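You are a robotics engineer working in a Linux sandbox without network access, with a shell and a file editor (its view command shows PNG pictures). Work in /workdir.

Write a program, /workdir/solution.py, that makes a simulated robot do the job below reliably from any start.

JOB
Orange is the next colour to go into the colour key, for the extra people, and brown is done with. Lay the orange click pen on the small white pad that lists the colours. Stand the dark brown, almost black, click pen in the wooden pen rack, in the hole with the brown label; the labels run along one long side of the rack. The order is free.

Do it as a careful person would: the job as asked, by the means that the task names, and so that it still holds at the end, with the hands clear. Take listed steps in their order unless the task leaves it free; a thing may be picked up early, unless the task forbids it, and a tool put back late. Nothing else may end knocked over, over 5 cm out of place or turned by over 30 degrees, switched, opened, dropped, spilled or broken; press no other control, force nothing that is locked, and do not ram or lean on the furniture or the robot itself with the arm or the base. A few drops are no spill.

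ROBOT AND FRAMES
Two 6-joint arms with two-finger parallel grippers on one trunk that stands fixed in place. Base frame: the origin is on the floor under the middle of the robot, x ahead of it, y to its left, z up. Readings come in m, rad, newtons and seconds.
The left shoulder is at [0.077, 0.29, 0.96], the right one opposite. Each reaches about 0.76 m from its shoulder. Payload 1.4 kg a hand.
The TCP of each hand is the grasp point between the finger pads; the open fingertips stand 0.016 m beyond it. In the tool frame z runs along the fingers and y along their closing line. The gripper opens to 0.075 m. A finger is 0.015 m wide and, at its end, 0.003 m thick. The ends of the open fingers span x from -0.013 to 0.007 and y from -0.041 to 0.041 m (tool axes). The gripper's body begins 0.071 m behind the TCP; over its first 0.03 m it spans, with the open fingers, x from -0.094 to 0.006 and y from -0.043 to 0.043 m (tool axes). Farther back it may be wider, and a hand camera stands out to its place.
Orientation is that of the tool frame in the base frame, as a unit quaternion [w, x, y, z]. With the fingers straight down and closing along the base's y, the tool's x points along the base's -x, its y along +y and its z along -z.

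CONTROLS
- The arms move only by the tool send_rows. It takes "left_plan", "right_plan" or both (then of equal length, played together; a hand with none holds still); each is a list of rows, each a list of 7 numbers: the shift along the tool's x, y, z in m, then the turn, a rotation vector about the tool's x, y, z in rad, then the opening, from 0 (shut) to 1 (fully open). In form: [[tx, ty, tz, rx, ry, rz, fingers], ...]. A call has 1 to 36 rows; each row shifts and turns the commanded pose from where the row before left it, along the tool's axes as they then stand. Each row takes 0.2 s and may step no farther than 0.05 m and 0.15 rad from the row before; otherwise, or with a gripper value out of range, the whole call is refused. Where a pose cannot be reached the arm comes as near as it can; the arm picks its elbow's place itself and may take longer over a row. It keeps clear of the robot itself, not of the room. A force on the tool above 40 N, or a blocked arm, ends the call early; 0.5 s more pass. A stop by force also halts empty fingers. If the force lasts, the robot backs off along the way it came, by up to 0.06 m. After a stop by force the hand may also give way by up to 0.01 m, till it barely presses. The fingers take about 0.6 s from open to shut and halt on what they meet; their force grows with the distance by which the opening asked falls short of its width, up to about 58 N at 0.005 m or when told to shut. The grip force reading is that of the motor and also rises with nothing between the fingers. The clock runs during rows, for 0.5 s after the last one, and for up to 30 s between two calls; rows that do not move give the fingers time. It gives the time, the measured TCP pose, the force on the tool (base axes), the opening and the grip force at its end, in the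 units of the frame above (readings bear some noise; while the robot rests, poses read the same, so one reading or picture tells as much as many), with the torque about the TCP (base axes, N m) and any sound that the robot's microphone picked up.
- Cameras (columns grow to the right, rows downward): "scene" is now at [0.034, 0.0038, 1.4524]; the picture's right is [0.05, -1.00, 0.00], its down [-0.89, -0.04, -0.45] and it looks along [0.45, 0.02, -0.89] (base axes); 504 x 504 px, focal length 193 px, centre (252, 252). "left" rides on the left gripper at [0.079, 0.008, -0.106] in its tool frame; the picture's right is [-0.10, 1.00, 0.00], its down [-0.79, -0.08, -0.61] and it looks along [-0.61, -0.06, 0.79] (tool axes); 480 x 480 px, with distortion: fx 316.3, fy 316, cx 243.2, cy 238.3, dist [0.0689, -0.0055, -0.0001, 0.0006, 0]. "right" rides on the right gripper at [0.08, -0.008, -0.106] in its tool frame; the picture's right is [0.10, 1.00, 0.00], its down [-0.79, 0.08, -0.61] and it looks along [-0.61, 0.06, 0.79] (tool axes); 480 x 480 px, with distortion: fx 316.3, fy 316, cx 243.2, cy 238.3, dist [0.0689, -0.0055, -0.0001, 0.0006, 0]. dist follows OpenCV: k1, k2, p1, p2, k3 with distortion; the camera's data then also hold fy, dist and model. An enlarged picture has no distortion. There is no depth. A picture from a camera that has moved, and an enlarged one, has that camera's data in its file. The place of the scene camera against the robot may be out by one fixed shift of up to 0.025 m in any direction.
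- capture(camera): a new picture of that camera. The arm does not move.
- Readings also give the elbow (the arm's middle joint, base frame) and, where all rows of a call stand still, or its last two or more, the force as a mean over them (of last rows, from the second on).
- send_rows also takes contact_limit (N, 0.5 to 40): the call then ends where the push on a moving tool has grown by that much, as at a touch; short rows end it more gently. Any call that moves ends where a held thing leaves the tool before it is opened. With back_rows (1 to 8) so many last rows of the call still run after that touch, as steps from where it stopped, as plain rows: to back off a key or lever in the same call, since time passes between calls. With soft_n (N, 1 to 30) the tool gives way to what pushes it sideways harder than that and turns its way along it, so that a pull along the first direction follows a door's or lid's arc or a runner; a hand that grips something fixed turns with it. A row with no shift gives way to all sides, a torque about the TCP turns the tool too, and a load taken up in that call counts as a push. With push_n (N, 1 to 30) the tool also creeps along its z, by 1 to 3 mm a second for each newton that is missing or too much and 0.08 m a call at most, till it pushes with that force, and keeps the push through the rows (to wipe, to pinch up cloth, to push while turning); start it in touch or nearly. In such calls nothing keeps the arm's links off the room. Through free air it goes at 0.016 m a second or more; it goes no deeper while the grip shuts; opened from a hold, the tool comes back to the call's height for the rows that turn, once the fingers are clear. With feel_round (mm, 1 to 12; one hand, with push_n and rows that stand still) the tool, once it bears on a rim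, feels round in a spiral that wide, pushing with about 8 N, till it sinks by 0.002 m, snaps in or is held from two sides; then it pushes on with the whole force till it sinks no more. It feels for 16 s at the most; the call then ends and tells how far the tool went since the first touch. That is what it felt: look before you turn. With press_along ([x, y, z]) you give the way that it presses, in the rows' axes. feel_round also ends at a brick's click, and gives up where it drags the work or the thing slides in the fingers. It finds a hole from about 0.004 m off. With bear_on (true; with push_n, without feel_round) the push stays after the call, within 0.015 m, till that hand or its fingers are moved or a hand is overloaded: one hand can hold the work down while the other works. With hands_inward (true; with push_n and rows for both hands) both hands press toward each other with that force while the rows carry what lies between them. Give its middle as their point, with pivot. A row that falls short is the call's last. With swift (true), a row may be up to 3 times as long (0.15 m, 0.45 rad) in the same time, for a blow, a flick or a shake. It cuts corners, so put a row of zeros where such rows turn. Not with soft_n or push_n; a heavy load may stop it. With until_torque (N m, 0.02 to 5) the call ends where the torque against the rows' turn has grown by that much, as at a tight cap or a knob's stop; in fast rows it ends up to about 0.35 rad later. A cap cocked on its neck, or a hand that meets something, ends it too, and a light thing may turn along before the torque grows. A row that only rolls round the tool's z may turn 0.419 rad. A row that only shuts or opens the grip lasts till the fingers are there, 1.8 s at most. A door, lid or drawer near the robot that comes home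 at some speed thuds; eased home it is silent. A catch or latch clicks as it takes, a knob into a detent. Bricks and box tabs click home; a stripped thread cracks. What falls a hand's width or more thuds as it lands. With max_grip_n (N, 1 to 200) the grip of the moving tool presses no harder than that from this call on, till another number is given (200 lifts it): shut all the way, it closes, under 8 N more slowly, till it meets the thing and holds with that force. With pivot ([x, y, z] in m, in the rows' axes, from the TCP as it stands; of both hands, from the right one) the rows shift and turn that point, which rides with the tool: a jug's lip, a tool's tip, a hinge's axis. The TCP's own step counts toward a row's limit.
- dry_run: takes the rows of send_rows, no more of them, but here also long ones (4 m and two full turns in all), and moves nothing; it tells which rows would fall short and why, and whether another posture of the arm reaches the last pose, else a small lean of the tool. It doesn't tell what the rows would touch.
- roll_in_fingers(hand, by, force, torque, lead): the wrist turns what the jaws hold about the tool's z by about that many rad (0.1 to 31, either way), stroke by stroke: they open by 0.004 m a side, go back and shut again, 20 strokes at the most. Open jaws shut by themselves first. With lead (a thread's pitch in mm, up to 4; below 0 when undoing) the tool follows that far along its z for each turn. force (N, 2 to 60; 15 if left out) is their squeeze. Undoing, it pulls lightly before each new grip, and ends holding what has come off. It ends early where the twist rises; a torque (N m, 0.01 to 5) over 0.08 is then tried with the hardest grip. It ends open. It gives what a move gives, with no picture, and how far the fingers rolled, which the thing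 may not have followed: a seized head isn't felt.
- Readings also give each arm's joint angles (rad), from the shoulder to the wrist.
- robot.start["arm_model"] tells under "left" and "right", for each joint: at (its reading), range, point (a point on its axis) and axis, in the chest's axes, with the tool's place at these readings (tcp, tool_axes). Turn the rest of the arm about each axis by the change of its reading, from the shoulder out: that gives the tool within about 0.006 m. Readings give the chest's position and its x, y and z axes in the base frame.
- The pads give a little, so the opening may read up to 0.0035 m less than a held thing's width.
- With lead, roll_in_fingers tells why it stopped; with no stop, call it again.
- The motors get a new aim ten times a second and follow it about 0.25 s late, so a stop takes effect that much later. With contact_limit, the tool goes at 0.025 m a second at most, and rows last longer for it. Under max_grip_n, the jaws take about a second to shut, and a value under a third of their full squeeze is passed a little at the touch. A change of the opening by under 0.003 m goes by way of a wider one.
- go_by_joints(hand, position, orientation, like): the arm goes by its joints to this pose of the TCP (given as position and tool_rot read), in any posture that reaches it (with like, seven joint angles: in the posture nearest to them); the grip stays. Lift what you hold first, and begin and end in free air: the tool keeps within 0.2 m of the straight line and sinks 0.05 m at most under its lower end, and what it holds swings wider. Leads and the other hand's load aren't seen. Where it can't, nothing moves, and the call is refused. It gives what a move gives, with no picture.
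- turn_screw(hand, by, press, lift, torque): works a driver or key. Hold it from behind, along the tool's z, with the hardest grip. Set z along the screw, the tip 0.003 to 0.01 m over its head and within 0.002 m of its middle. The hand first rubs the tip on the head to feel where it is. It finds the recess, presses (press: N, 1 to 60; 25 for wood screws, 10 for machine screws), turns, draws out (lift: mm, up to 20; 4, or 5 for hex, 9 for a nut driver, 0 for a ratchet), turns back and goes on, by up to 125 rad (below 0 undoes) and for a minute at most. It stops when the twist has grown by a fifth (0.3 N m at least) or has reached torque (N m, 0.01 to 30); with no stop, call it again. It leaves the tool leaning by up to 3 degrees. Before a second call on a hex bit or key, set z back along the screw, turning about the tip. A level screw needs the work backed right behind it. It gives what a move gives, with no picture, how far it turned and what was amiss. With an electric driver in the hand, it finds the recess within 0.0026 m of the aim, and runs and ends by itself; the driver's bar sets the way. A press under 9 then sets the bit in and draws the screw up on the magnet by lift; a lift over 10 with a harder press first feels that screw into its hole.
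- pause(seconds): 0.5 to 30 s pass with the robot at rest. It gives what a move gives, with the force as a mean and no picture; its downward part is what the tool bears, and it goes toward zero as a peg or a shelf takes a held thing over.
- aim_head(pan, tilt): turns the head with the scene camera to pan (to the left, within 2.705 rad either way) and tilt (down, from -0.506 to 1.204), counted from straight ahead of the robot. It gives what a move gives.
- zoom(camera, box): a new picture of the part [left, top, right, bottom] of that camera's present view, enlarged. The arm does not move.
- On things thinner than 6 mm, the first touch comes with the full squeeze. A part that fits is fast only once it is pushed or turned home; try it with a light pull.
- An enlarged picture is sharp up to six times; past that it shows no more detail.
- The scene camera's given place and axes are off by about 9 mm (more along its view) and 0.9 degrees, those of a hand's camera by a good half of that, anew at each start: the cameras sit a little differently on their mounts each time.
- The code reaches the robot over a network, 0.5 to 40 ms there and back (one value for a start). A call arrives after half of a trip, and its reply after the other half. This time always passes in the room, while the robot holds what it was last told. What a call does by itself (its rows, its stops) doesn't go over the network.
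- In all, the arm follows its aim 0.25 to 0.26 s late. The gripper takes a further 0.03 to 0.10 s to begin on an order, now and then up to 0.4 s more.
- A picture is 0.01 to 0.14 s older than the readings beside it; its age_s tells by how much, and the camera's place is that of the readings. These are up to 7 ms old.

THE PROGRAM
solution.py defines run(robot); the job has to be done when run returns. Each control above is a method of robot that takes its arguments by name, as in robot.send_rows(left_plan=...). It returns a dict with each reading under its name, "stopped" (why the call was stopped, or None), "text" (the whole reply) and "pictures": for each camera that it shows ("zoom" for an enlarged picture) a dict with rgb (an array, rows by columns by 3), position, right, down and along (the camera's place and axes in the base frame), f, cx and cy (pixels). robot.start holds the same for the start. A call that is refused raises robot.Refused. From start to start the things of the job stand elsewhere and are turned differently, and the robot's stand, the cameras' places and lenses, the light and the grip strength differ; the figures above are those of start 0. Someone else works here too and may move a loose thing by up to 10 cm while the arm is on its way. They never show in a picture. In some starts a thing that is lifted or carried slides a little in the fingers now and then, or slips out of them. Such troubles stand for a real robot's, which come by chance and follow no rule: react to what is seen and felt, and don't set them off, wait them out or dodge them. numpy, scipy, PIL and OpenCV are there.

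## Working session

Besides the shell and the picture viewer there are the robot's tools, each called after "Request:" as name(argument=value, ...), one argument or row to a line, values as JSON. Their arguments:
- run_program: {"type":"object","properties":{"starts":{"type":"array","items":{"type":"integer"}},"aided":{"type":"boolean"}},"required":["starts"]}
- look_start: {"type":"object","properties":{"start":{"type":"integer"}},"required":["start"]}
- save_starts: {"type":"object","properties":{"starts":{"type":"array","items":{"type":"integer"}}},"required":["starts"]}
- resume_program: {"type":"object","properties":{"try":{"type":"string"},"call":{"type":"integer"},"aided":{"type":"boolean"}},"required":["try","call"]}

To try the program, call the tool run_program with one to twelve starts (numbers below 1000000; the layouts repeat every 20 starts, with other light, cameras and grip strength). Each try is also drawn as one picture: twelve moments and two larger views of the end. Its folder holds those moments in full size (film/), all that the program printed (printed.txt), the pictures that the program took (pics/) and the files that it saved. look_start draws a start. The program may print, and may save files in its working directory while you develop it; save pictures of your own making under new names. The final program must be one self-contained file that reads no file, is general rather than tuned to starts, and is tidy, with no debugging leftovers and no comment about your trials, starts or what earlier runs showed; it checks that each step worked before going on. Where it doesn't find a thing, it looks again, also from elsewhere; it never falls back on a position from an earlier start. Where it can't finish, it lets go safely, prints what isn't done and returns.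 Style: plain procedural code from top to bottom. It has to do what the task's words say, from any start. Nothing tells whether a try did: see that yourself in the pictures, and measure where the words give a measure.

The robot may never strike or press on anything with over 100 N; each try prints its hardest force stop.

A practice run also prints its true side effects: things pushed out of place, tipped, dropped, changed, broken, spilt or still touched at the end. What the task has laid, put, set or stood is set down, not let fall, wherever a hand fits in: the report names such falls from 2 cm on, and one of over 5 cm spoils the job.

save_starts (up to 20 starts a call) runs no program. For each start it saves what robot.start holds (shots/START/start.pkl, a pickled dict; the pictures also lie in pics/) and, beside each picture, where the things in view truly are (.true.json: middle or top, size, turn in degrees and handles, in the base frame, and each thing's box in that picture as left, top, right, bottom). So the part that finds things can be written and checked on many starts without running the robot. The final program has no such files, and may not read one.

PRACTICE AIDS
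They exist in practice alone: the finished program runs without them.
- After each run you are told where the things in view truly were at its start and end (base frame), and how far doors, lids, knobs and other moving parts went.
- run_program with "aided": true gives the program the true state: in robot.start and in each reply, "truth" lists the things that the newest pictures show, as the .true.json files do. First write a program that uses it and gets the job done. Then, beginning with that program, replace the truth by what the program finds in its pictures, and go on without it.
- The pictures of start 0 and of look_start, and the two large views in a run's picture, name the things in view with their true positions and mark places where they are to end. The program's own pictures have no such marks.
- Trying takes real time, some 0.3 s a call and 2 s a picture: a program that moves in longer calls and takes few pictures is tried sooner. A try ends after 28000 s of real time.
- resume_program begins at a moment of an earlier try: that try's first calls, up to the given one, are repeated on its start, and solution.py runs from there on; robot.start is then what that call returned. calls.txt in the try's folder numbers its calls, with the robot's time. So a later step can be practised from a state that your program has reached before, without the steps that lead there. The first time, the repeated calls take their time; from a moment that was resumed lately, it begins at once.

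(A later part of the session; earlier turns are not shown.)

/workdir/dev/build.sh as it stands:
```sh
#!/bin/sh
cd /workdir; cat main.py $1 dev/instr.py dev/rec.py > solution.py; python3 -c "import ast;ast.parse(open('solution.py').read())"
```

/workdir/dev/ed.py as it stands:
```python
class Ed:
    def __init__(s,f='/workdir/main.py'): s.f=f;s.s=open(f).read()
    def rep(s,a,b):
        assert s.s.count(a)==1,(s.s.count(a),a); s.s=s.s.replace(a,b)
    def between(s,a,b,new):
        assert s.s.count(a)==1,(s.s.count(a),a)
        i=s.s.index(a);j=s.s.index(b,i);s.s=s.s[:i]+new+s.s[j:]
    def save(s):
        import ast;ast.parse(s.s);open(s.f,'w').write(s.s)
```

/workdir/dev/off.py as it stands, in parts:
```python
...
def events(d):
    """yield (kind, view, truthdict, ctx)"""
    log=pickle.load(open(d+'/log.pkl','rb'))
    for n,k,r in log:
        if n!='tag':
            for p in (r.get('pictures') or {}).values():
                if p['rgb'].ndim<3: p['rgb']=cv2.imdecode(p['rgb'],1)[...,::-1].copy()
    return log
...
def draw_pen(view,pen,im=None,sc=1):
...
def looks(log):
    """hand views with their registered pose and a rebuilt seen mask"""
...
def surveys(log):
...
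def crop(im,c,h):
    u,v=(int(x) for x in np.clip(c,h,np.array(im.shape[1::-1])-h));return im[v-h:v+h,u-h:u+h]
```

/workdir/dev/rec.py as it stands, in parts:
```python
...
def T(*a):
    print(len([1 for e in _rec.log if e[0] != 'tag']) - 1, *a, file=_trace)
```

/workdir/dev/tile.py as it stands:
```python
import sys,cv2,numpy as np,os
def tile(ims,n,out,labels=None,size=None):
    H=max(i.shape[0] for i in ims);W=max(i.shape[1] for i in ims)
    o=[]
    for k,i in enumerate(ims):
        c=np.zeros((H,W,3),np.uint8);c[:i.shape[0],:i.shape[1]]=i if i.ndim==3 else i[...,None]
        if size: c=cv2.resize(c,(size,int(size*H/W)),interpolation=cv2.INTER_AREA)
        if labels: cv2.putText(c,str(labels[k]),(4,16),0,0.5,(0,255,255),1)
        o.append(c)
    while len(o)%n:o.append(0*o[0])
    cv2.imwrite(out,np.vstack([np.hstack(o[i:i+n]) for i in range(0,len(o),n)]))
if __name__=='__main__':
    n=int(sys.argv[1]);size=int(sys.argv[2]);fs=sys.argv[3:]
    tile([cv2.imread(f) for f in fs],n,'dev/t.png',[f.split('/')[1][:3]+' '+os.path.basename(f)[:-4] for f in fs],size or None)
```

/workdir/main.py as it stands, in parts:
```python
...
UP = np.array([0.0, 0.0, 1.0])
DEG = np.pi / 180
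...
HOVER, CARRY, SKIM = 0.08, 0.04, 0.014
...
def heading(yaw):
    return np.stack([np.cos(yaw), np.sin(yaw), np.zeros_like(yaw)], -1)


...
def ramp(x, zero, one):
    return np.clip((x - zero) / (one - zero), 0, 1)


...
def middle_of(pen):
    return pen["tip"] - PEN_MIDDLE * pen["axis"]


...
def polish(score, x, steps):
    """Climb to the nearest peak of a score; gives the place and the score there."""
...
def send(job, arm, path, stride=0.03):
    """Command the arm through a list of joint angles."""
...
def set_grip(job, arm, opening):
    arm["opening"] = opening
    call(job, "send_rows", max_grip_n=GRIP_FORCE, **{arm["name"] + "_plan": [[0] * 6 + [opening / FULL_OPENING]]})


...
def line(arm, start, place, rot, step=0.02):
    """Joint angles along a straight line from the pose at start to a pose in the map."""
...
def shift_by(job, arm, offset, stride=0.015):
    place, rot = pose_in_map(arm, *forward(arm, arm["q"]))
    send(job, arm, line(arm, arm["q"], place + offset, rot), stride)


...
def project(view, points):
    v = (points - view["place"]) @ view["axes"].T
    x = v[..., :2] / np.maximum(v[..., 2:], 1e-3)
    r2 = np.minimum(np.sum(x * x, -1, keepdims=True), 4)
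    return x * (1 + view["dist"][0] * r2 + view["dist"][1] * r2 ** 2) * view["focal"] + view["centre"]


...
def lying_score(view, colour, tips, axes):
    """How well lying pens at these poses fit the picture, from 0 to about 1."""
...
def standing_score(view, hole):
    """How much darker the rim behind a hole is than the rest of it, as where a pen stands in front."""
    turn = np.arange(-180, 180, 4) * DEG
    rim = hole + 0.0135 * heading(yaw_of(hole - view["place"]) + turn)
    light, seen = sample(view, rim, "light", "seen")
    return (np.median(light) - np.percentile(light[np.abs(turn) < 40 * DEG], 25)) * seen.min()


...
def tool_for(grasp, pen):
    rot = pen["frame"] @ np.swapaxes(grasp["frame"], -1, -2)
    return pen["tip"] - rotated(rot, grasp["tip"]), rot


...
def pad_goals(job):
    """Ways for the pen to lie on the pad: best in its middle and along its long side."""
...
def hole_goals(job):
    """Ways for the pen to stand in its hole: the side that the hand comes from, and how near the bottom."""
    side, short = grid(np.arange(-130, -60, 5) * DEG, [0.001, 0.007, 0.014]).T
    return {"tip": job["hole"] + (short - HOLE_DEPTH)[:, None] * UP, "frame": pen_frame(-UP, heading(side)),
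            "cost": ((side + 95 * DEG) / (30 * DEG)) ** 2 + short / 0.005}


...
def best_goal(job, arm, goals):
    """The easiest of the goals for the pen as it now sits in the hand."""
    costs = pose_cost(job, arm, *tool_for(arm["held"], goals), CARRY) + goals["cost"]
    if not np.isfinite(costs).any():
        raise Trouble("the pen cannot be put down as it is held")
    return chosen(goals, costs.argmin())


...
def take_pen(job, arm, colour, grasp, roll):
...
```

```bash
cd /workdir; cat > dev/fault2.py <<'E'


# ---- dev: the pen is let out of the fingers on the way
_F={'o':0,'b':0}
def _drop(job,arm):
    T('FAULT drop');set_grip(job,arm,0.03);set_grip(job,arm,0)
_lp=lay_on_pad
def lay_on_pad(job,arm):
    if _F['o']==0:
        _F['o']=1;p,R=tool_for(arm['held'],best_goal(job,arm,pad_goals(job)));path=line(arm,arm['q'],p+CARRY*UP,R)
        send(job,arm,path[:int(len(path)*0.7)]);_drop(job,arm)
    return _lp(job,arm)
_sr=stand_in_rack
def stand_in_rack(job,arm,sv):
    if _F['b']==0:
        _F['b']=1;job['watches']=2;p,R=tool_for(arm['held'],dict(best_goal(job,arm,hole_goals(job)),tip=job['hole']+0.04*UP));shift_by(job,arm,0.02*UP);path=line(arm,arm['q'],p,R)
        send(job,arm,path[:int(len(path)*0.4)]);_drop(job,arm)
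    return _sr(job,arm,sv)
E
dev/build.sh dev/fault2.py
```

```text
(no output)
```

Request:
run_program(
  starts=[32,34,35],
  aided=true,
)

```text
start 32: the program ran to its end; ended at 429 s after 155 calls; force stops 0; side effects: none; picture: runs/021_start32/film.png
truly, at the start (base frame, m): orange click pen middle [0.447, -0.189, 0.765], turned 5.0 degrees; color key pad middle [0.64, -0.355, 0.763], turned 49.0 degrees; brown click pen middle [0.352, -0.086, 0.765], turned -48.0 degrees; brown rack hole top [0.377, 0.104, 0.77], turned -45.0 degrees; orange pen clip middle [0.403, -0.193, 0.772], turned to -0.0 degrees (shut 0.0, open 9.0); orange pen button middle [0.384, -0.195, 0.765], slid to -0.0 (shut 0.0, open 0.008); pen rack middle [0.368, 0.113, 0.789], turned -45.0 degrees; brown pen button middle [0.309, -0.039, 0.765], slid to -0.0 (shut 0.0, open 0.008); brown pen clip middle [0.322, -0.053, 0.772], turned to -0.0 degrees (shut 0.0, open 9.0); red pen button middle [0.503, 0.134, 0.765], slid to -0.0 (shut 0.0, open 0.008); purple pen button middle [0.5, 0.158, 0.765], slid to -0.0 (shut 0.0, open 0.008); red pen clip middle [0.512, 0.151, 0.771], turned to -0.0 degrees (shut 0.0, open 9.0); coaster middle [0.403, 0.276, 0.763], turned -45.0 degrees; lime green pen button middle [0.539, 0.015, 0.765], slid to -0.0 (shut 0.0, open 0.008); green pen button middle [0.532, 0.128, 0.765], slid to 0.0035 (shut 0.0, open 0.008); blue pen button middle [0.551, 0.028, 0.765], slid to 0.0035 (shut 0.0, open 0.008)
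truly, at the end (base frame, m): orange click pen middle [0.636, -0.352, 0.772], turned -42.0 degrees; color key pad middle [0.64, -0.355, 0.763], turned 49.0 degrees; brown click pen middle [0.381, 0.104, 0.837], turned -172.0 degrees; brown rack hole top [0.377, 0.104, 0.77], turned -45.0 degrees; yellow pencil middle [0.229, 0.462, 0.763], turned 48.0 degrees; eraser middle [0.156, 0.481, 0.766], turned 35.0 degrees; notepad middle [0.311, 0.389, 0.763], turned -48.0 degrees; coaster middle [0.403, 0.276, 0.763], turned -45.0 degrees; pen rack middle [0.368, 0.113, 0.789], turned -45.0 degrees; left table drawer middle [0.283, 0.184, 0.67], slid to 0.0 (shut 0.0, open 0.3); teal pen clip middle [0.495, 0.179, 0.769], turned to -0.0 degrees (shut 0.0, open 9.0); teal click pen middle [0.529, 0.208, 0.765], turned 49.0 degrees
truly, parts that move: orange pen clip turns from 0 (shut) to 9 (open) degrees: -0 at the start, -0 to -0 on the way, -0 at the end; orange pen button slides from 0 (shut) to 8 (open) mm: -0 at the start, -0 to -0 on the way, -0 at the end; brown pen button slides from 0 (shut) to 8 (open) mm: -0 at the start, -0 to -0 on the way, -0 at the end; brown pen clip turns from 0 (shut) to 9 (open) degrees: -0 at the start, -0 to -0 on the way, -0 at the end; red pen button slides from 0 (shut) to 8 (open) mm: -0 at the start, -0 to -0 on the way, -0 at the end; purple pen button slides from 0 (shut) to 8 (open) mm: -0 at the start, -0 to -0 on the way, -0 at the end; red pen clip turns from 0 (shut) to 9 (open) degrees: -0 at the start, -0 to -0 on the way, -0 at the end; lime green pen button slides from 0 (shut) to 8 (open) mm: -0 at the start, -0 to -0 on the way, -0 at the end
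Looking again, as the pen is not between the fingers.
Looking again, as the pen is not between the fingers.

start 34: the program ran to its end; ended at 438 s after 153 calls; force stops 0; side effects: none; picture: runs/021_start34/film.png
truly, at the start (base frame, m): orange click pen middle [0.418, 0.037, 0.765], turned 139.0 degrees; color key pad middle [0.576, -0.137, 0.763], turned -81.0 degrees; brown click pen middle [0.36, -0.133, 0.765], turned -12.0 degrees; brown rack hole top [0.306, 0.175, 0.77], turned -45.0 degrees; brown pen clip middle [0.316, -0.124, 0.772], turned to -0.0 degrees (shut 0.0, open 9.0); pen rack middle [0.297, 0.184, 0.789], turned -45.0 degrees; brown pen button middle [0.298, -0.12, 0.765], slid to -0.0 (shut 0.0, open 0.008); red pen button middle [0.433, 0.204, 0.765], slid to -0.0 (shut 0.0, open 0.008); lime green pen button middle [0.468, 0.085, 0.765], slid to -0.0 (shut 0.0, open 0.008); orange pen clip middle [0.452, 0.007, 0.772], turned to -0.0 degrees (shut 0.0, open 9.0); teal pen button middle [0.416, 0.231, 0.765], slid to -0.0 (shut 0.0, open 0.008); red pen clip middle [0.442, 0.222, 0.771], turned to -0.0 degrees (shut 0.0, open 9.0); blue pen button middle [0.481, 0.099, 0.765], slid to 0.0035 (shut 0.0, open 0.008); purple pen button middle [0.429, 0.229, 0.765], slid to -0.0 (shut 0.0, open 0.008); blue pen clip middle [0.489, 0.084, 0.769], turned to -0.0 degrees (shut 0.0, open 9.0); lime green pen clip middle [0.488, 0.081, 0.765], turned to -0.0 degrees (shut 0.0, open 9.0)
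truly, at the end (base frame, m): orange click pen middle [0.577, -0.138, 0.772], turned 9.0 degrees; color key pad middle [0.576, -0.137, 0.763], turned -81.0 degrees; brown click pen middle [0.311, 0.175, 0.837], turned -173.0 degrees; brown rack hole top [0.306, 0.175, 0.77], turned -45.0 degrees; notepad middle [0.241, 0.46, 0.763], turned -48.0 degrees; yellow pencil middle [0.158, 0.533, 0.763], turned 48.0 degrees; coaster middle [0.332, 0.346, 0.763], turned -45.0 degrees; pen rack middle [0.297, 0.184, 0.789], turned -45.0 degrees; teal pen clip middle [0.424, 0.249, 0.769], turned to -0.0 degrees (shut 0.0, open 9.0); teal click pen middle [0.458, 0.279, 0.765], turned 49.0 degrees; teal pen button middle [0.416, 0.231, 0.765], slid to -0.0 (shut 0.0, open 0.008); purple click pen middle [0.472, 0.276, 0.765], turned 48.0 degrees; purple pen button middle [0.429, 0.229, 0.765], slid to -0.0 (shut 0.0, open 0.008); purple pen clip middle [0.447, 0.239, 0.769], turned to -0.0 degrees (shut 0.0, open 9.0); red pen clip middle [0.442, 0.222, 0.771], turned to -0.0 degrees (shut 0.0, open 9.0); red click pen middle [0.472, 0.255, 0.765], turned 52.0 degrees
truly, parts that move: brown pen clip turns from 0 (shut) to 9 (open) degrees: -0 at the start, -0 to -0 on the way, -0 at the end; brown pen button slides from 0 (shut) to 8 (open) mm: -0 at the start, -0 to -0 on the way, -0 at the end; red pen button slides from 0 (shut) to 8 (open) mm: -0 at the start, -0 to -0 on the way, -0 at the end; lime green pen button slides from 0 (shut) to 8 (open) mm: -0 at the start, -0 to -0 on the way, -0 at the end; orange pen clip turns from 0 (shut) to 9 (open) degrees: -0 at the start, -0 to -0 on the way, -0 at the end; teal pen button slides from 0 (shut) to 8 (open) mm: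 -0 at the start, -0 to -0 on the way, -0 at the end; red pen clip turns from 0 (shut) to 9 (open) degrees: -0 at the start, -0 to -0 on the way, -0 at the end; blue pen button slides from 0 (shut) to 8 (open) mm: 3.5 at the start, 3.5 to 3.5 on the way, 3.5 at the end
Looking again, as the pen is not between the fingers.
Looking again, as the pen is not between the fingers.

start 35: the program ran to its end; ended at 436 s after 152 calls; force stops 0; side effects: none; picture: runs/021_start35/film.png
truly, at the start (base frame, m): orange click pen middle [0.514, -0.02, 0.765], turned 136.0 degrees; color key pad middle [0.618, -0.222, 0.763], turned 98.0 degrees; brown click pen middle [0.377, -0.078, 0.765], turned -9.0 degrees; brown rack hole top [0.412, 0.139, 0.77], turned -45.0 degrees; brown pen clip middle [0.333, -0.071, 0.772], turned to -0.0 degrees (shut 0.0, open 9.0); brown pen button middle [0.314, -0.068, 0.765], slid to -0.0 (shut 0.0, open 0.008); pen rack middle [0.403, 0.148, 0.789], turned -45.0 degrees; orange pen clip middle [0.547, -0.05, 0.772], turned to -0.0 degrees (shut 0.0, open 9.0); orange pen button middle [0.561, -0.064, 0.765], slid to -0.0 (shut 0.0, open 0.008); teal pen button middle [0.522, 0.195, 0.765], slid to -0.0 (shut 0.0, open 0.008); red pen button middle [0.539, 0.169, 0.765], slid to -0.0 (shut 0.0, open 0.008); coaster middle [0.438, 0.311, 0.763], turned -45.0 degrees; purple pen button middle [0.535, 0.193, 0.765], slid to -0.0 (shut 0.0, open 0.008); teal pen clip middle [0.53, 0.214, 0.769], turned to -0.0 degrees (shut 0.0, open 9.0); red pen clip middle [0.548, 0.186, 0.771], turned to -0.0 degrees (shut 0.0, open 9.0); purple pen clip middle [0.553, 0.203, 0.769], turned to -0.0 degrees (shut 0.0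, open 9.0)
truly, at the end (base frame, m): orange click pen middle [0.617, -0.221, 0.772], turned -171.0 degrees; color key pad middle [0.618, -0.222, 0.763], turned 98.0 degrees; brown click pen middle [0.417, 0.14, 0.837], turned -153.0 degrees; brown rack hole top [0.412, 0.139, 0.77], turned -45.0 degrees; yellow pencil middle [0.264, 0.498, 0.763], turned 48.0 degrees; eraser middle [0.191, 0.516, 0.766], turned 35.0 degrees; notepad middle [0.347, 0.424, 0.763], turned -48.0 degrees; coaster middle [0.438, 0.311, 0.763], turned -45.0 degrees; pen rack middle [0.403, 0.148, 0.789], turned -45.0 degrees; teal pen clip middle [0.53, 0.214, 0.769], turned to -0.0 degrees (shut 0.0, open 9.0); teal pen button middle [0.522, 0.195, 0.765], slid to -0.0 (shut 0.0, open 0.008); teal click pen middle [0.564, 0.243, 0.765], turned 49.0 degrees
truly, parts that move: brown pen clip turns from 0 (shut) to 9 (open) degrees: -0 at the start, -0 to -0 on the way, -0 at the end; brown pen button slides from 0 (shut) to 8 (open) mm: -0 at the start, -0 to -0 on the way, -0 at the end; orange pen clip turns from 0 (shut) to 9 (open) degrees: -0 at the start, -0 to -0 on the way, -0 at the end; orange pen button slides from 0 (shut) to 8 (open) mm: -0 at the start, -0 to -0 on the way, -0 at the end; teal pen button slides from 0 (shut) to 8 (open) mm: -0 at the start, -0 to -0 on the way, -0 at the end; red pen button slides from 0 (shut) to 8 (open) mm: -0 at the start, -0 to -0 on the way, -0 at the end; purple pen button slides from 0 (shut) to 8 (open) mm: -0 at the start, -0 to -0 on the way, -0 at the end; teal pen clip turns from 0 (shut) to 9 (open) degrees: -0 at the start, -0 to -0 on the way, -0 at the end
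Looking again, as the pen is not between the fingers.
Looking again, as the pen is not between the fingers.
```

```bash
cd /workdir; cat > dev/e.py <<'E'
from ed import Ed
e=Ed()
e.rep('''    if job["standing"] is not None:
        away = points - job["standing"]
''','''    if job["stands"]:
        away = points - job["hole"]
''')
e.rep('''    if job["standing"] is not None and job["hole"] is not None and not job["stands"]:
        job.update(standing=job["hole"], stands=standing_score(view, job["hole"]) > 0.5)
''','''    if job["watches"] and job["hole"] is not None and not job["stands"]:
        job["stands"] = standing_score(view, job["hole"]) > 0.5
''')
e.rep('''    if job["pens"]["brown"] is not None:
        job["standing"] = None
''','')
e.rep('''"rack": None, "standing": None, "calibrated": False,''','''"rack": None, "calibrated": False, "laid": False, "stands": False,''')
e.rep('''    job["standing"] = job["hole"]
''','''    job["stands"] = True
''')
e.rep('''        if not moved:
            return lay_down(job, arm, best_goal(job, arm, pad_goals(job)))
''','''        if not moved:
            lay_down(job, arm, best_goal(job, arm, pad_goals(job)))
            job["laid"] = True
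            return
''')
e.rep('''    take_pen(job, arm, colour, grasp, roll)
    if stop''','''    if colour == "orange":
        job["laid"] = False
    take_pen(job, arm, colour, grasp, roll)
    if stop''')
e.rep('''    return (pen is not None and job["pad"] is not None
''','''    return (job["laid"] and pen is not None and job["pad"] is not None
''')
e.save()
E
dev/py dev/e.py; grep -n "standing\b\|\"standing\"" main.py; cat > dev/fault3.py <<'E'


# ---- dev: the pen is let out of the fingers right over its place
_F={'o':0,'b':0}
def _drop(job,arm):
    T('FAULT drop');set_grip(job,arm,0.02);set_grip(job,arm,0)
_ld=lay_down
def lay_down(job,arm,goal):
    if _F['o']==0 and goal['tip'][2]>0.77:
        _F['o']=1;_drop(job,arm)
    return _ld(job,arm,goal)
_m=measure_held_pen
def measure_held_pen(job,arm,views):
    _F['b']+=1
    r=_m(job,arm,views)
    if _F['b']==1: _drop(job,arm)
    return r
E
dev/build.sh dev/fault3.py
```

```text
(no output)
```

Request:
run_program(
  starts=[37,39,40],
  aided=true,
)

```text
start 37: the program ran to its end; ended at 529 s after 187 calls; force stops 0; side effects: none; picture: runs/022_start37/film.png
truly, at the start (base frame, m): orange click pen middle [0.507, -0.117, 0.765], turned 58.0 degrees; color key pad middle [0.605, -0.228, 0.763], turned -52.0 degrees; brown click pen middle [0.377, -0.128, 0.765], turned -120.0 degrees; brown rack hole top [0.342, 0.139, 0.77], turned -45.0 degrees; pen rack middle [0.332, 0.148, 0.789], turned -45.0 degrees; brown pen clip middle [0.399, -0.09, 0.772], turned to -0.0 degrees (shut 0.0, open 9.0); brown pen button middle [0.409, -0.073, 0.765], slid to -0.0 (shut 0.0, open 0.008); orange pen button middle [0.473, -0.171, 0.765], slid to -0.0 (shut 0.0, open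 0.008); orange pen clip middle [0.483, -0.155, 0.772], turned to -0.0 degrees (shut 0.0, open 9.0); red pen button middle [0.468, 0.169, 0.765], slid to -0.0 (shut 0.0, open 0.008); red pen clip middle [0.477, 0.186, 0.771], turned to -0.0 degrees (shut 0.0, open 9.0); lime green pen button middle [0.503, 0.05, 0.765], slid to -0.0 (shut 0.0, open 0.008); green pen button middle [0.497, 0.164, 0.765], slid to 0.0035 (shut 0.0, open 0.008); blue pen button middle [0.516, 0.063, 0.765], slid to 0.0035 (shut 0.0, open 0.008); blue pen clip middle [0.525, 0.049, 0.769], turned to -0.0 degrees (shut 0.0, open 9.0); lime green pen clip middle [0.524, 0.045, 0.765], turned to -0.0 degrees (shut 0.0, open 9.0)
truly, at the end (base frame, m): orange click pen middle [0.595, -0.22, 0.772], turned 38.0 degrees; color key pad middle [0.605, -0.229, 0.763], turned -52.0 degrees; brown click pen middle [0.345, 0.139, 0.837], turned -162.0 degrees; brown rack hole top [0.341, 0.139, 0.77], turned -45.0 degrees; notepad middle [0.276, 0.424, 0.763], turned -48.0 degrees; yellow pencil middle [0.194, 0.498, 0.763], turned 48.0 degrees; coaster middle [0.368, 0.311, 0.763], turned -45.0 degrees; brown pen clip middle [0.347, 0.148, 0.881], turned to -0.0 degrees (shut 0.0, open 9.0); brown pen button middle [0.348, 0.14, 0.901], slid to -0.0 (shut 0.0, open 0.008); pen rack middle [0.332, 0.148, 0.789], turned -45.0 degrees; teal pen clip middle [0.459, 0.214, 0.769], turned to -0.0 degrees (shut 0.0, open 9.0); teal click pen middle [0.494, 0.243, 0.765], turned 49.0 degrees; teal pen button middle [0.451, 0.195, 0.765], slid to -0.0 (shut 0.0, open 0.008); purple click pen middle [0.508, 0.241, 0.765], turned 48.0 degrees; purple pen button middle [0.465, 0.193, 0.765], slid to -0.0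 (shut 0.0, open 0.008); purple pen clip middle [0.482, 0.203, 0.769], turned to -0.0 degrees (shut 0.0, open 9.0)
truly, parts that move: brown pen clip turns from 0 (shut) to 9 (open) degrees: -0 at the start, -0 to -0 on the way, -0 at the end; brown pen button slides from 0 (shut) to 8 (open) mm: -0 at the start, -0 to -0 on the way, -0 at the end; orange pen button slides from 0 (shut) to 8 (open) mm: -0 at the start, -0 to -0 on the way, -0 at the end; orange pen clip turns from 0 (shut) to 9 (open) degrees: -0 at the start, -0 to -0 on the way, -0 at the end; red pen button slides from 0 (shut) to 8 (open) mm: -0 at the start, -0 to -0 on the way, -0 at the end; red pen clip turns from 0 (shut) to 9 (open) degrees: -0 at the start, -0 to -0 on the way, -0 at the end; lime green pen button slides from 0 (shut) to 8 (open) mm: -0 at the start, -0 to -0 on the way, -0 at the end; green pen button slides from 0 (shut) to 8 (open) mm: 3.5 at the start, 3.5 to 3.5 on the way, 3.5 at the end
Looking again, as the pen is not between the fingers.
Looking again, as the pen is not between the fingers.

start 39: the program ran to its end; ended at 586 s after 195 calls; force stops 0; side effects: none; picture: runs/022_start39/film.png
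truly, at the start (base frame, m): orange click pen middle [0.398, -0.038, 0.765], turned 63.0 degrees; color key pad middle [0.516, -0.123, 0.763], turned 57.0 degrees; brown click pen middle [0.303, -0.092, 0.765], turned -51.0 degrees; brown rack hole top [0.341, 0.139, 0.77], turned -45.0 degrees; pen rack middle [0.332, 0.149, 0.789], turned -45.0 degrees; brown pen clip middle [0.275, -0.057, 0.772], turned to -0.0 degrees (shut 0.0, open 9.0); orange pen clip middle [0.378, -0.078, 0.772], turned to -0.0 degrees (shut 0.0, open 9.0); orange pen button middle [0.369, -0.095, 0.765], slid to -0.0 (shut 0.0, open 0.008); brown pen button middle [0.263, -0.042, 0.765], slid to -0.0 (shut 0.0, open 0.008); teal pen button middle [0.451, 0.195, 0.765], slid to -0.0 (shut 0.0, open 0.008); red pen button middle [0.468, 0.169, 0.765], slid to -0.0 (shut 0.0, open 0.008); purple pen button middle [0.464, 0.193, 0.765], slid to -0.0 (shut 0.0, open 0.008); red pen clip middle [0.477, 0.187, 0.771], turned to -0.0 degrees (shut 0.0, open 9.0); coaster middle [0.368, 0.311, 0.763], turned -45.0 degrees; green pen button middle [0.497, 0.164, 0.765], slid to 0.0035 (shut 0.0, open 0.008); lime green pen button middle [0.503, 0.05, 0.765], slid to -0.0 (shut 0.0, open 0.008)
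truly, at the end (base frame, m): orange click pen middle [0.518, -0.127, 0.772], turned -33.0 degrees; color key pad middle [0.519, -0.119, 0.763], turned 57.0 degrees; brown click pen middle [0.347, 0.139, 0.837], turned 178.0 degrees; brown rack hole top [0.341, 0.139, 0.77], turned -45.0 degrees; notepad middle [0.276, 0.425, 0.763], turned -48.0 degrees; yellow pencil middle [0.194, 0.498, 0.763], turned 48.0 degrees; coaster middle [0.368, 0.311, 0.763], turned -45.0 degrees; pen rack middle [0.332, 0.149, 0.789], turned -45.0 degrees; teal pen clip middle [0.459, 0.214, 0.769], turned to -0.0 degrees (shut 0.0, open 9.0); teal click pen middle [0.494, 0.243, 0.765], turned 49.0 degrees; teal pen button middle [0.451, 0.195, 0.765], slid to -0.0 (shut 0.0, open 0.008); purple click pen middle [0.508, 0.241, 0.765], turned 48.0 degrees; purple pen button middle [0.464, 0.193, 0.765], slid to -0.0 (shut 0.0, open 0.008); purple pen clip middle [0.482, 0.203, 0.769], turned to -0.0 degrees (shut 0.0, open 9.0); red pen clip middle [0.477, 0.187, 0.771], turned to -0.0 degrees (shut 0.0, open 9.0); red click pen middle [0.507, 0.22, 0.765], turned 52.0 degrees
truly, parts that move: brown pen clip turns from 0 (shut) to 9 (open) degrees: -0 at the start, -0 to -0 on the way, -0 at the end; orange pen clip turns from 0 (shut) to 9 (open) degrees: -0 at the start, -0 to -0 on the way, -0 at the end; orange pen button slides from 0 (shut) to 8 (open) mm: -0 at the start, -0 to -0 on the way, -0 at the end; brown pen button slides from 0 (shut) to 8 (open) mm: -0 at the start, -0 to -0 on the way, -0 at the end; teal pen button slides from 0 (shut) to 8 (open) mm: -0 at the start, -0 to -0 on the way, -0 at the end; red pen button slides from 0 (shut) to 8 (open) mm: -0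 at the start, -0 to -0 on the way, -0 at the end; purple pen button slides from 0 (shut) to 8 (open) mm: -0 at the start, -0 to -0 on the way, -0 at the end; red pen clip turns from 0 (shut) to 9 (open) degrees: -0 at the start, -0 to -0 on the way, -0 at the end
Looking again, as the pen is not between the fingers.
Looking again, as the orange pen is not where it was.
Looking again, as the pen is not between the fingers.

start 40: the program ran to its end; ended at 990 s after 264 calls; force stops 0; side effects: none; picture: runs/022_start40/film.png
truly, at the start (base frame, m): orange click pen middle [0.498, -0.135, 0.765], turned 164.0 degrees; color key pad middle [0.655, -0.121, 0.763], turned 59.0 degrees; brown click pen middle [0.418, -0.001, 0.765], turned -179.0 degrees; brown rack hole top [0.412, 0.21, 0.77], turned -45.0 degrees; pen rack middle [0.403, 0.219, 0.789], turned -45.0 degrees; brown pen clip middle [0.462, 0.0, 0.772], turned to -0.0 degrees (shut 0.0, open 9.0); orange pen clip middle [0.541, -0.148, 0.772], turned to -0.0 degrees (shut 0.0, open 9.0); lime green pen button middle [0.574, 0.121, 0.765], slid to -0.0 (shut 0.0, open 0.008); blue pen button middle [0.587, 0.134, 0.765], slid to 0.0035 (shut 0.0, open 0.008); blue pen clip middle [0.595, 0.119, 0.769], turned to -0.0 degrees (shut 0.0, open 9.0); lime green pen clip middle [0.594, 0.116, 0.765], turned to -0.0 degrees (shut 0.0, open 9.0); coaster middle [0.438, 0.382, 0.763], turned -45.0 degrees; lime green click pen middle [0.627, 0.085, 0.765], turned -34.0 degrees; red click pen middle [0.578, 0.29, 0.765], turned 52.0 degrees; blue click pen middle [0.635, 0.097, 0.765], turned -37.0 degrees; teal click pen middle [0.564, 0.314, 0.765], turned 49.0 degrees
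truly, at the end (base frame, m): orange click pen middle [0.655, -0.134, 0.772], turned 163.0 degrees; color key pad middle [0.654, -0.124, 0.763], turned 60.0 degrees; brown click pen middle [0.433, 0.258, 0.765], turned -54.0 degrees; brown rack hole top [0.412, 0.21, 0.77], turned -45.0 degrees; yellow pencil middle [0.264, 0.568, 0.763], turned 48.0 degrees; notepad middle [0.347, 0.495, 0.763], turned -48.0 degrees; eraser middle [0.191, 0.587, 0.766], turned 35.0 degrees; coaster middle [0.439, 0.383, 0.763], turned -45.0 degrees; pen rack middle [0.403, 0.219, 0.789], turned -45.0 degrees; teal click pen middle [0.564, 0.314, 0.765], turned 49.0 degrees; purple click pen middle [0.578, 0.311, 0.765], turned 48.0 degrees; red click pen middle [0.578, 0.29, 0.765], turned 52.0 degrees
truly, parts that move: brown pen clip turns from 0 (shut) to 9 (open) degrees: -0 at the start, -0 to -0 on the way, -0 at the end; orange pen clip turns from 0 (shut) to 9 (open) degrees: -0 at the start, -0 to -0 on the way, -0 at the end; lime green pen button slides from 0 (shut) to 8 (open) mm: -0 at the start, -0 to -0 on the way, -0 at the end; blue pen button slides from 0 (shut) to 8 (open) mm: 3.5 at the start, 3.5 to 3.5 on the way, 3.5 at the end; blue pen clip turns from 0 (shut) to 9 (open) degrees: -0 at the start, -0 to -0 on the way, -0 at the end; lime green pen clip turns from 0 (shut) to 9 (open) degrees: -0 at the start, -0 to -0 on the way, -0 at the end; teal pen clip turns from 0 (shut) to 9 (open) degrees: -0 at the start, -0 to -0 on the way, -0 at the end; teal pen button slides from 0 (shut) to 8 (open) mm: -0 at the start, -0 to -0 on the way, -0 at the end
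Looking again, as the pen is not between the fingers.
Looking again, as the pen is not between the fingers.
Looking again, as the brown pen or its place is not to be seen.
Looking again, as the brown pen or its place is not to be seen.
Looking again, as the brown pen or its place is not to be seen.
Looking again, as the brown pen or its place is not to be seen.
Looking again, as the brown pen or its place is not to be seen.
Looking again, as the brown pen or its place is not to be seen.
Not done: the brown pen is not in its place.
```

```bash
cd /workdir; grep -B4 -A1 "orange pen is not where" runs/022_start39/trace.txt | cut -c1-150; cat > dev/a.py <<'E'
from off import *
log=events('runs/022_start40')
S=list(surveys(log));i,v,T,k=S[-1]
hole=k[4];off=hole-np.array([0.412,0.21,0.818]);a=heading(np.array(-54*DEG));pen={'tip':np.array([0.433,0.258,0.765])+off+0.067*a,'axis':a}
ims=[crop(draw_pen(v,None),project(v,middle_of(pen)),240)]
def sc(v):
    def pose(x):
        ax=heading(x[...,2]);return x*[1,1,0]+0.765*UP+0.027*ax,ax
    return polish(lambda c:lying_score(v,'brown',*pose(c)),np.r_[(pen['tip']-0.027*a)[:2],-54*DEG],[.0015,.0015,.03])[1]
print('head',sc(v))
for j,v,T in list(looks(log))[-6:]:
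    print(j,v['sure'],sc(v))
    ims.append(draw_pen(v,None))
tile([ims[i] for i in (0,2,3,4,5,6)],3,'dev/t.png',size=400)
E
dev/py dev/a.py
```

```text
51 find_pen orange [ 535.4 -102.2  772. ] -31.5 0.67
53 settle miss[ 0.2 -0.5 -0.7] [-0.1 -0.1 -0.3]
54 look right sure=True shift[19.7  3.9 -5.1] twist[-0.5  3.7 -1.9] at[ 532.5 -100.6  795.8]
54 find_pen orange [481.2 -66.7 772. ] -45.9 0.34
54 TROUBLE the orange pen is not where it was
61 find_pad [ 534.6 -110.5] 148.1 0.99
head 0.0036534667683628553
252 True 0.0
254 True 0.0
256 True 0.0
259 True 0.34153997409551096
261 True 0.30946135785477236
263 True 0.0
```

View /workdir/dev/t.png

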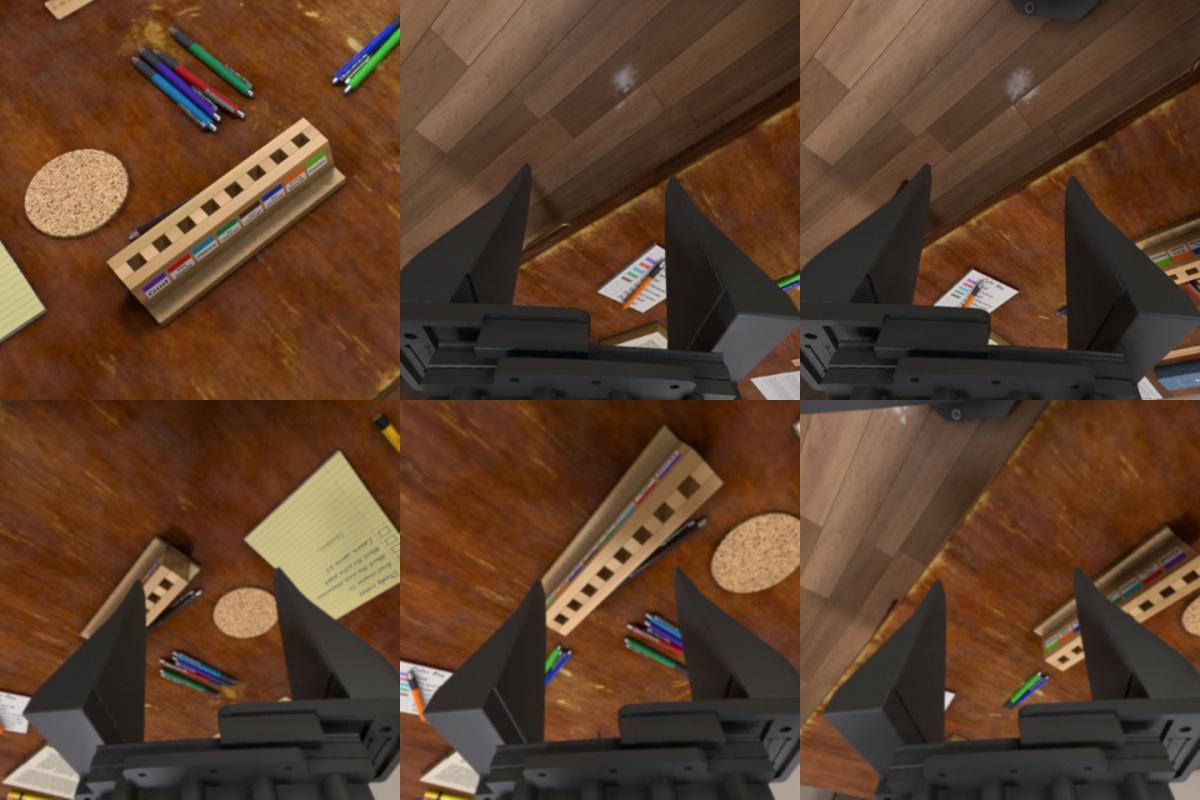

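```bash
cd /workdir; cat > dev/e.py <<'E'
from ed import Ed
e=Ed()
e.rep("LOOKOUTS = np.array([[0.26, 0.34, 0.96], [0.37, 0.22, 0.93], [0.25, 0.10, 0.96]])","LOOKOUTS = np.array([[0.30, 0.32, 0.96], [0.44, 0.34, 0.95], [0.54, 0.26, 0.94], [0.52, 0.13, 0.95], [0.34, 0.08, 0.97]])")
e.rep("np.where((gap > 0.006) & (height > 0.022) & (trunk > 0.005), 3 * tight, np.inf)","np.where((gap > -0.003) & (height > 0.022) & (trunk > 0.005), 3 * tight, np.inf)")
e.rep('''             + ramp(trunk, 0.03, 0.005) ** 2)''','''             + ramp(trunk, 0.03, 0.005) ** 2 + 6 * ramp(gap, 0.006, -0.003))''')
e.save()
E
dev/py dev/e.py; grep -n "FAULT drop\|TROUBLE the pen is not" runs/022_start40/trace.txt; cat > dev/res.py <<'E'


# ---- dev: resumed after the orange pen was laid and the brown one dropped
_nj=new_job
def new_job(robot):
    job=_nj(robot);job['laid']=True;job['watches']=1
    return job
E
dev/build.sh dev/res.py; grep -n "arm_model" runs/022_start40/calls.txt | head -1; sed -n 128,142p runs/022_start40/calls.txt | tr '\n' ';'
```

```text
21:36 FAULT drop
25:40 TROUBLE the pen is not between the fingers
87:114 FAULT drop
92:119 TROUBLE the pen is not between the fingers
128 370.3 s zoom;129 370.4 s zoom;130 370.4 s zoom;131 402.3 s send_rows;132 402.4 s capture;133 412.0 s send_rows;134 412.0 s capture;135 420.1 s send_rows;136 420.1 s capture;137 429.6 s send_rows;138 431.8 s send_rows;139 431.8 s capture;140 440.9 s send_rows;141 440.9 s capture;142 449.6 s send_rows;
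```

```bash
cd /workdir; ls; wc -l main.py solution.py; ls runs | tail -20
```

```text
dev
main.py
pics
runs
shots
solution.py
start0
  1333 main.py
  1417 solution.py
  2750 total
018_start16
018_start18
018_start21
018_start22
018_start23
018_start24
019_start125
019_start226
019_start327
019_start428
019_start529
019_start630
020_start31
020_start428
021_start32
021_start34
021_start35
022_start37
022_start39
022_start40
```

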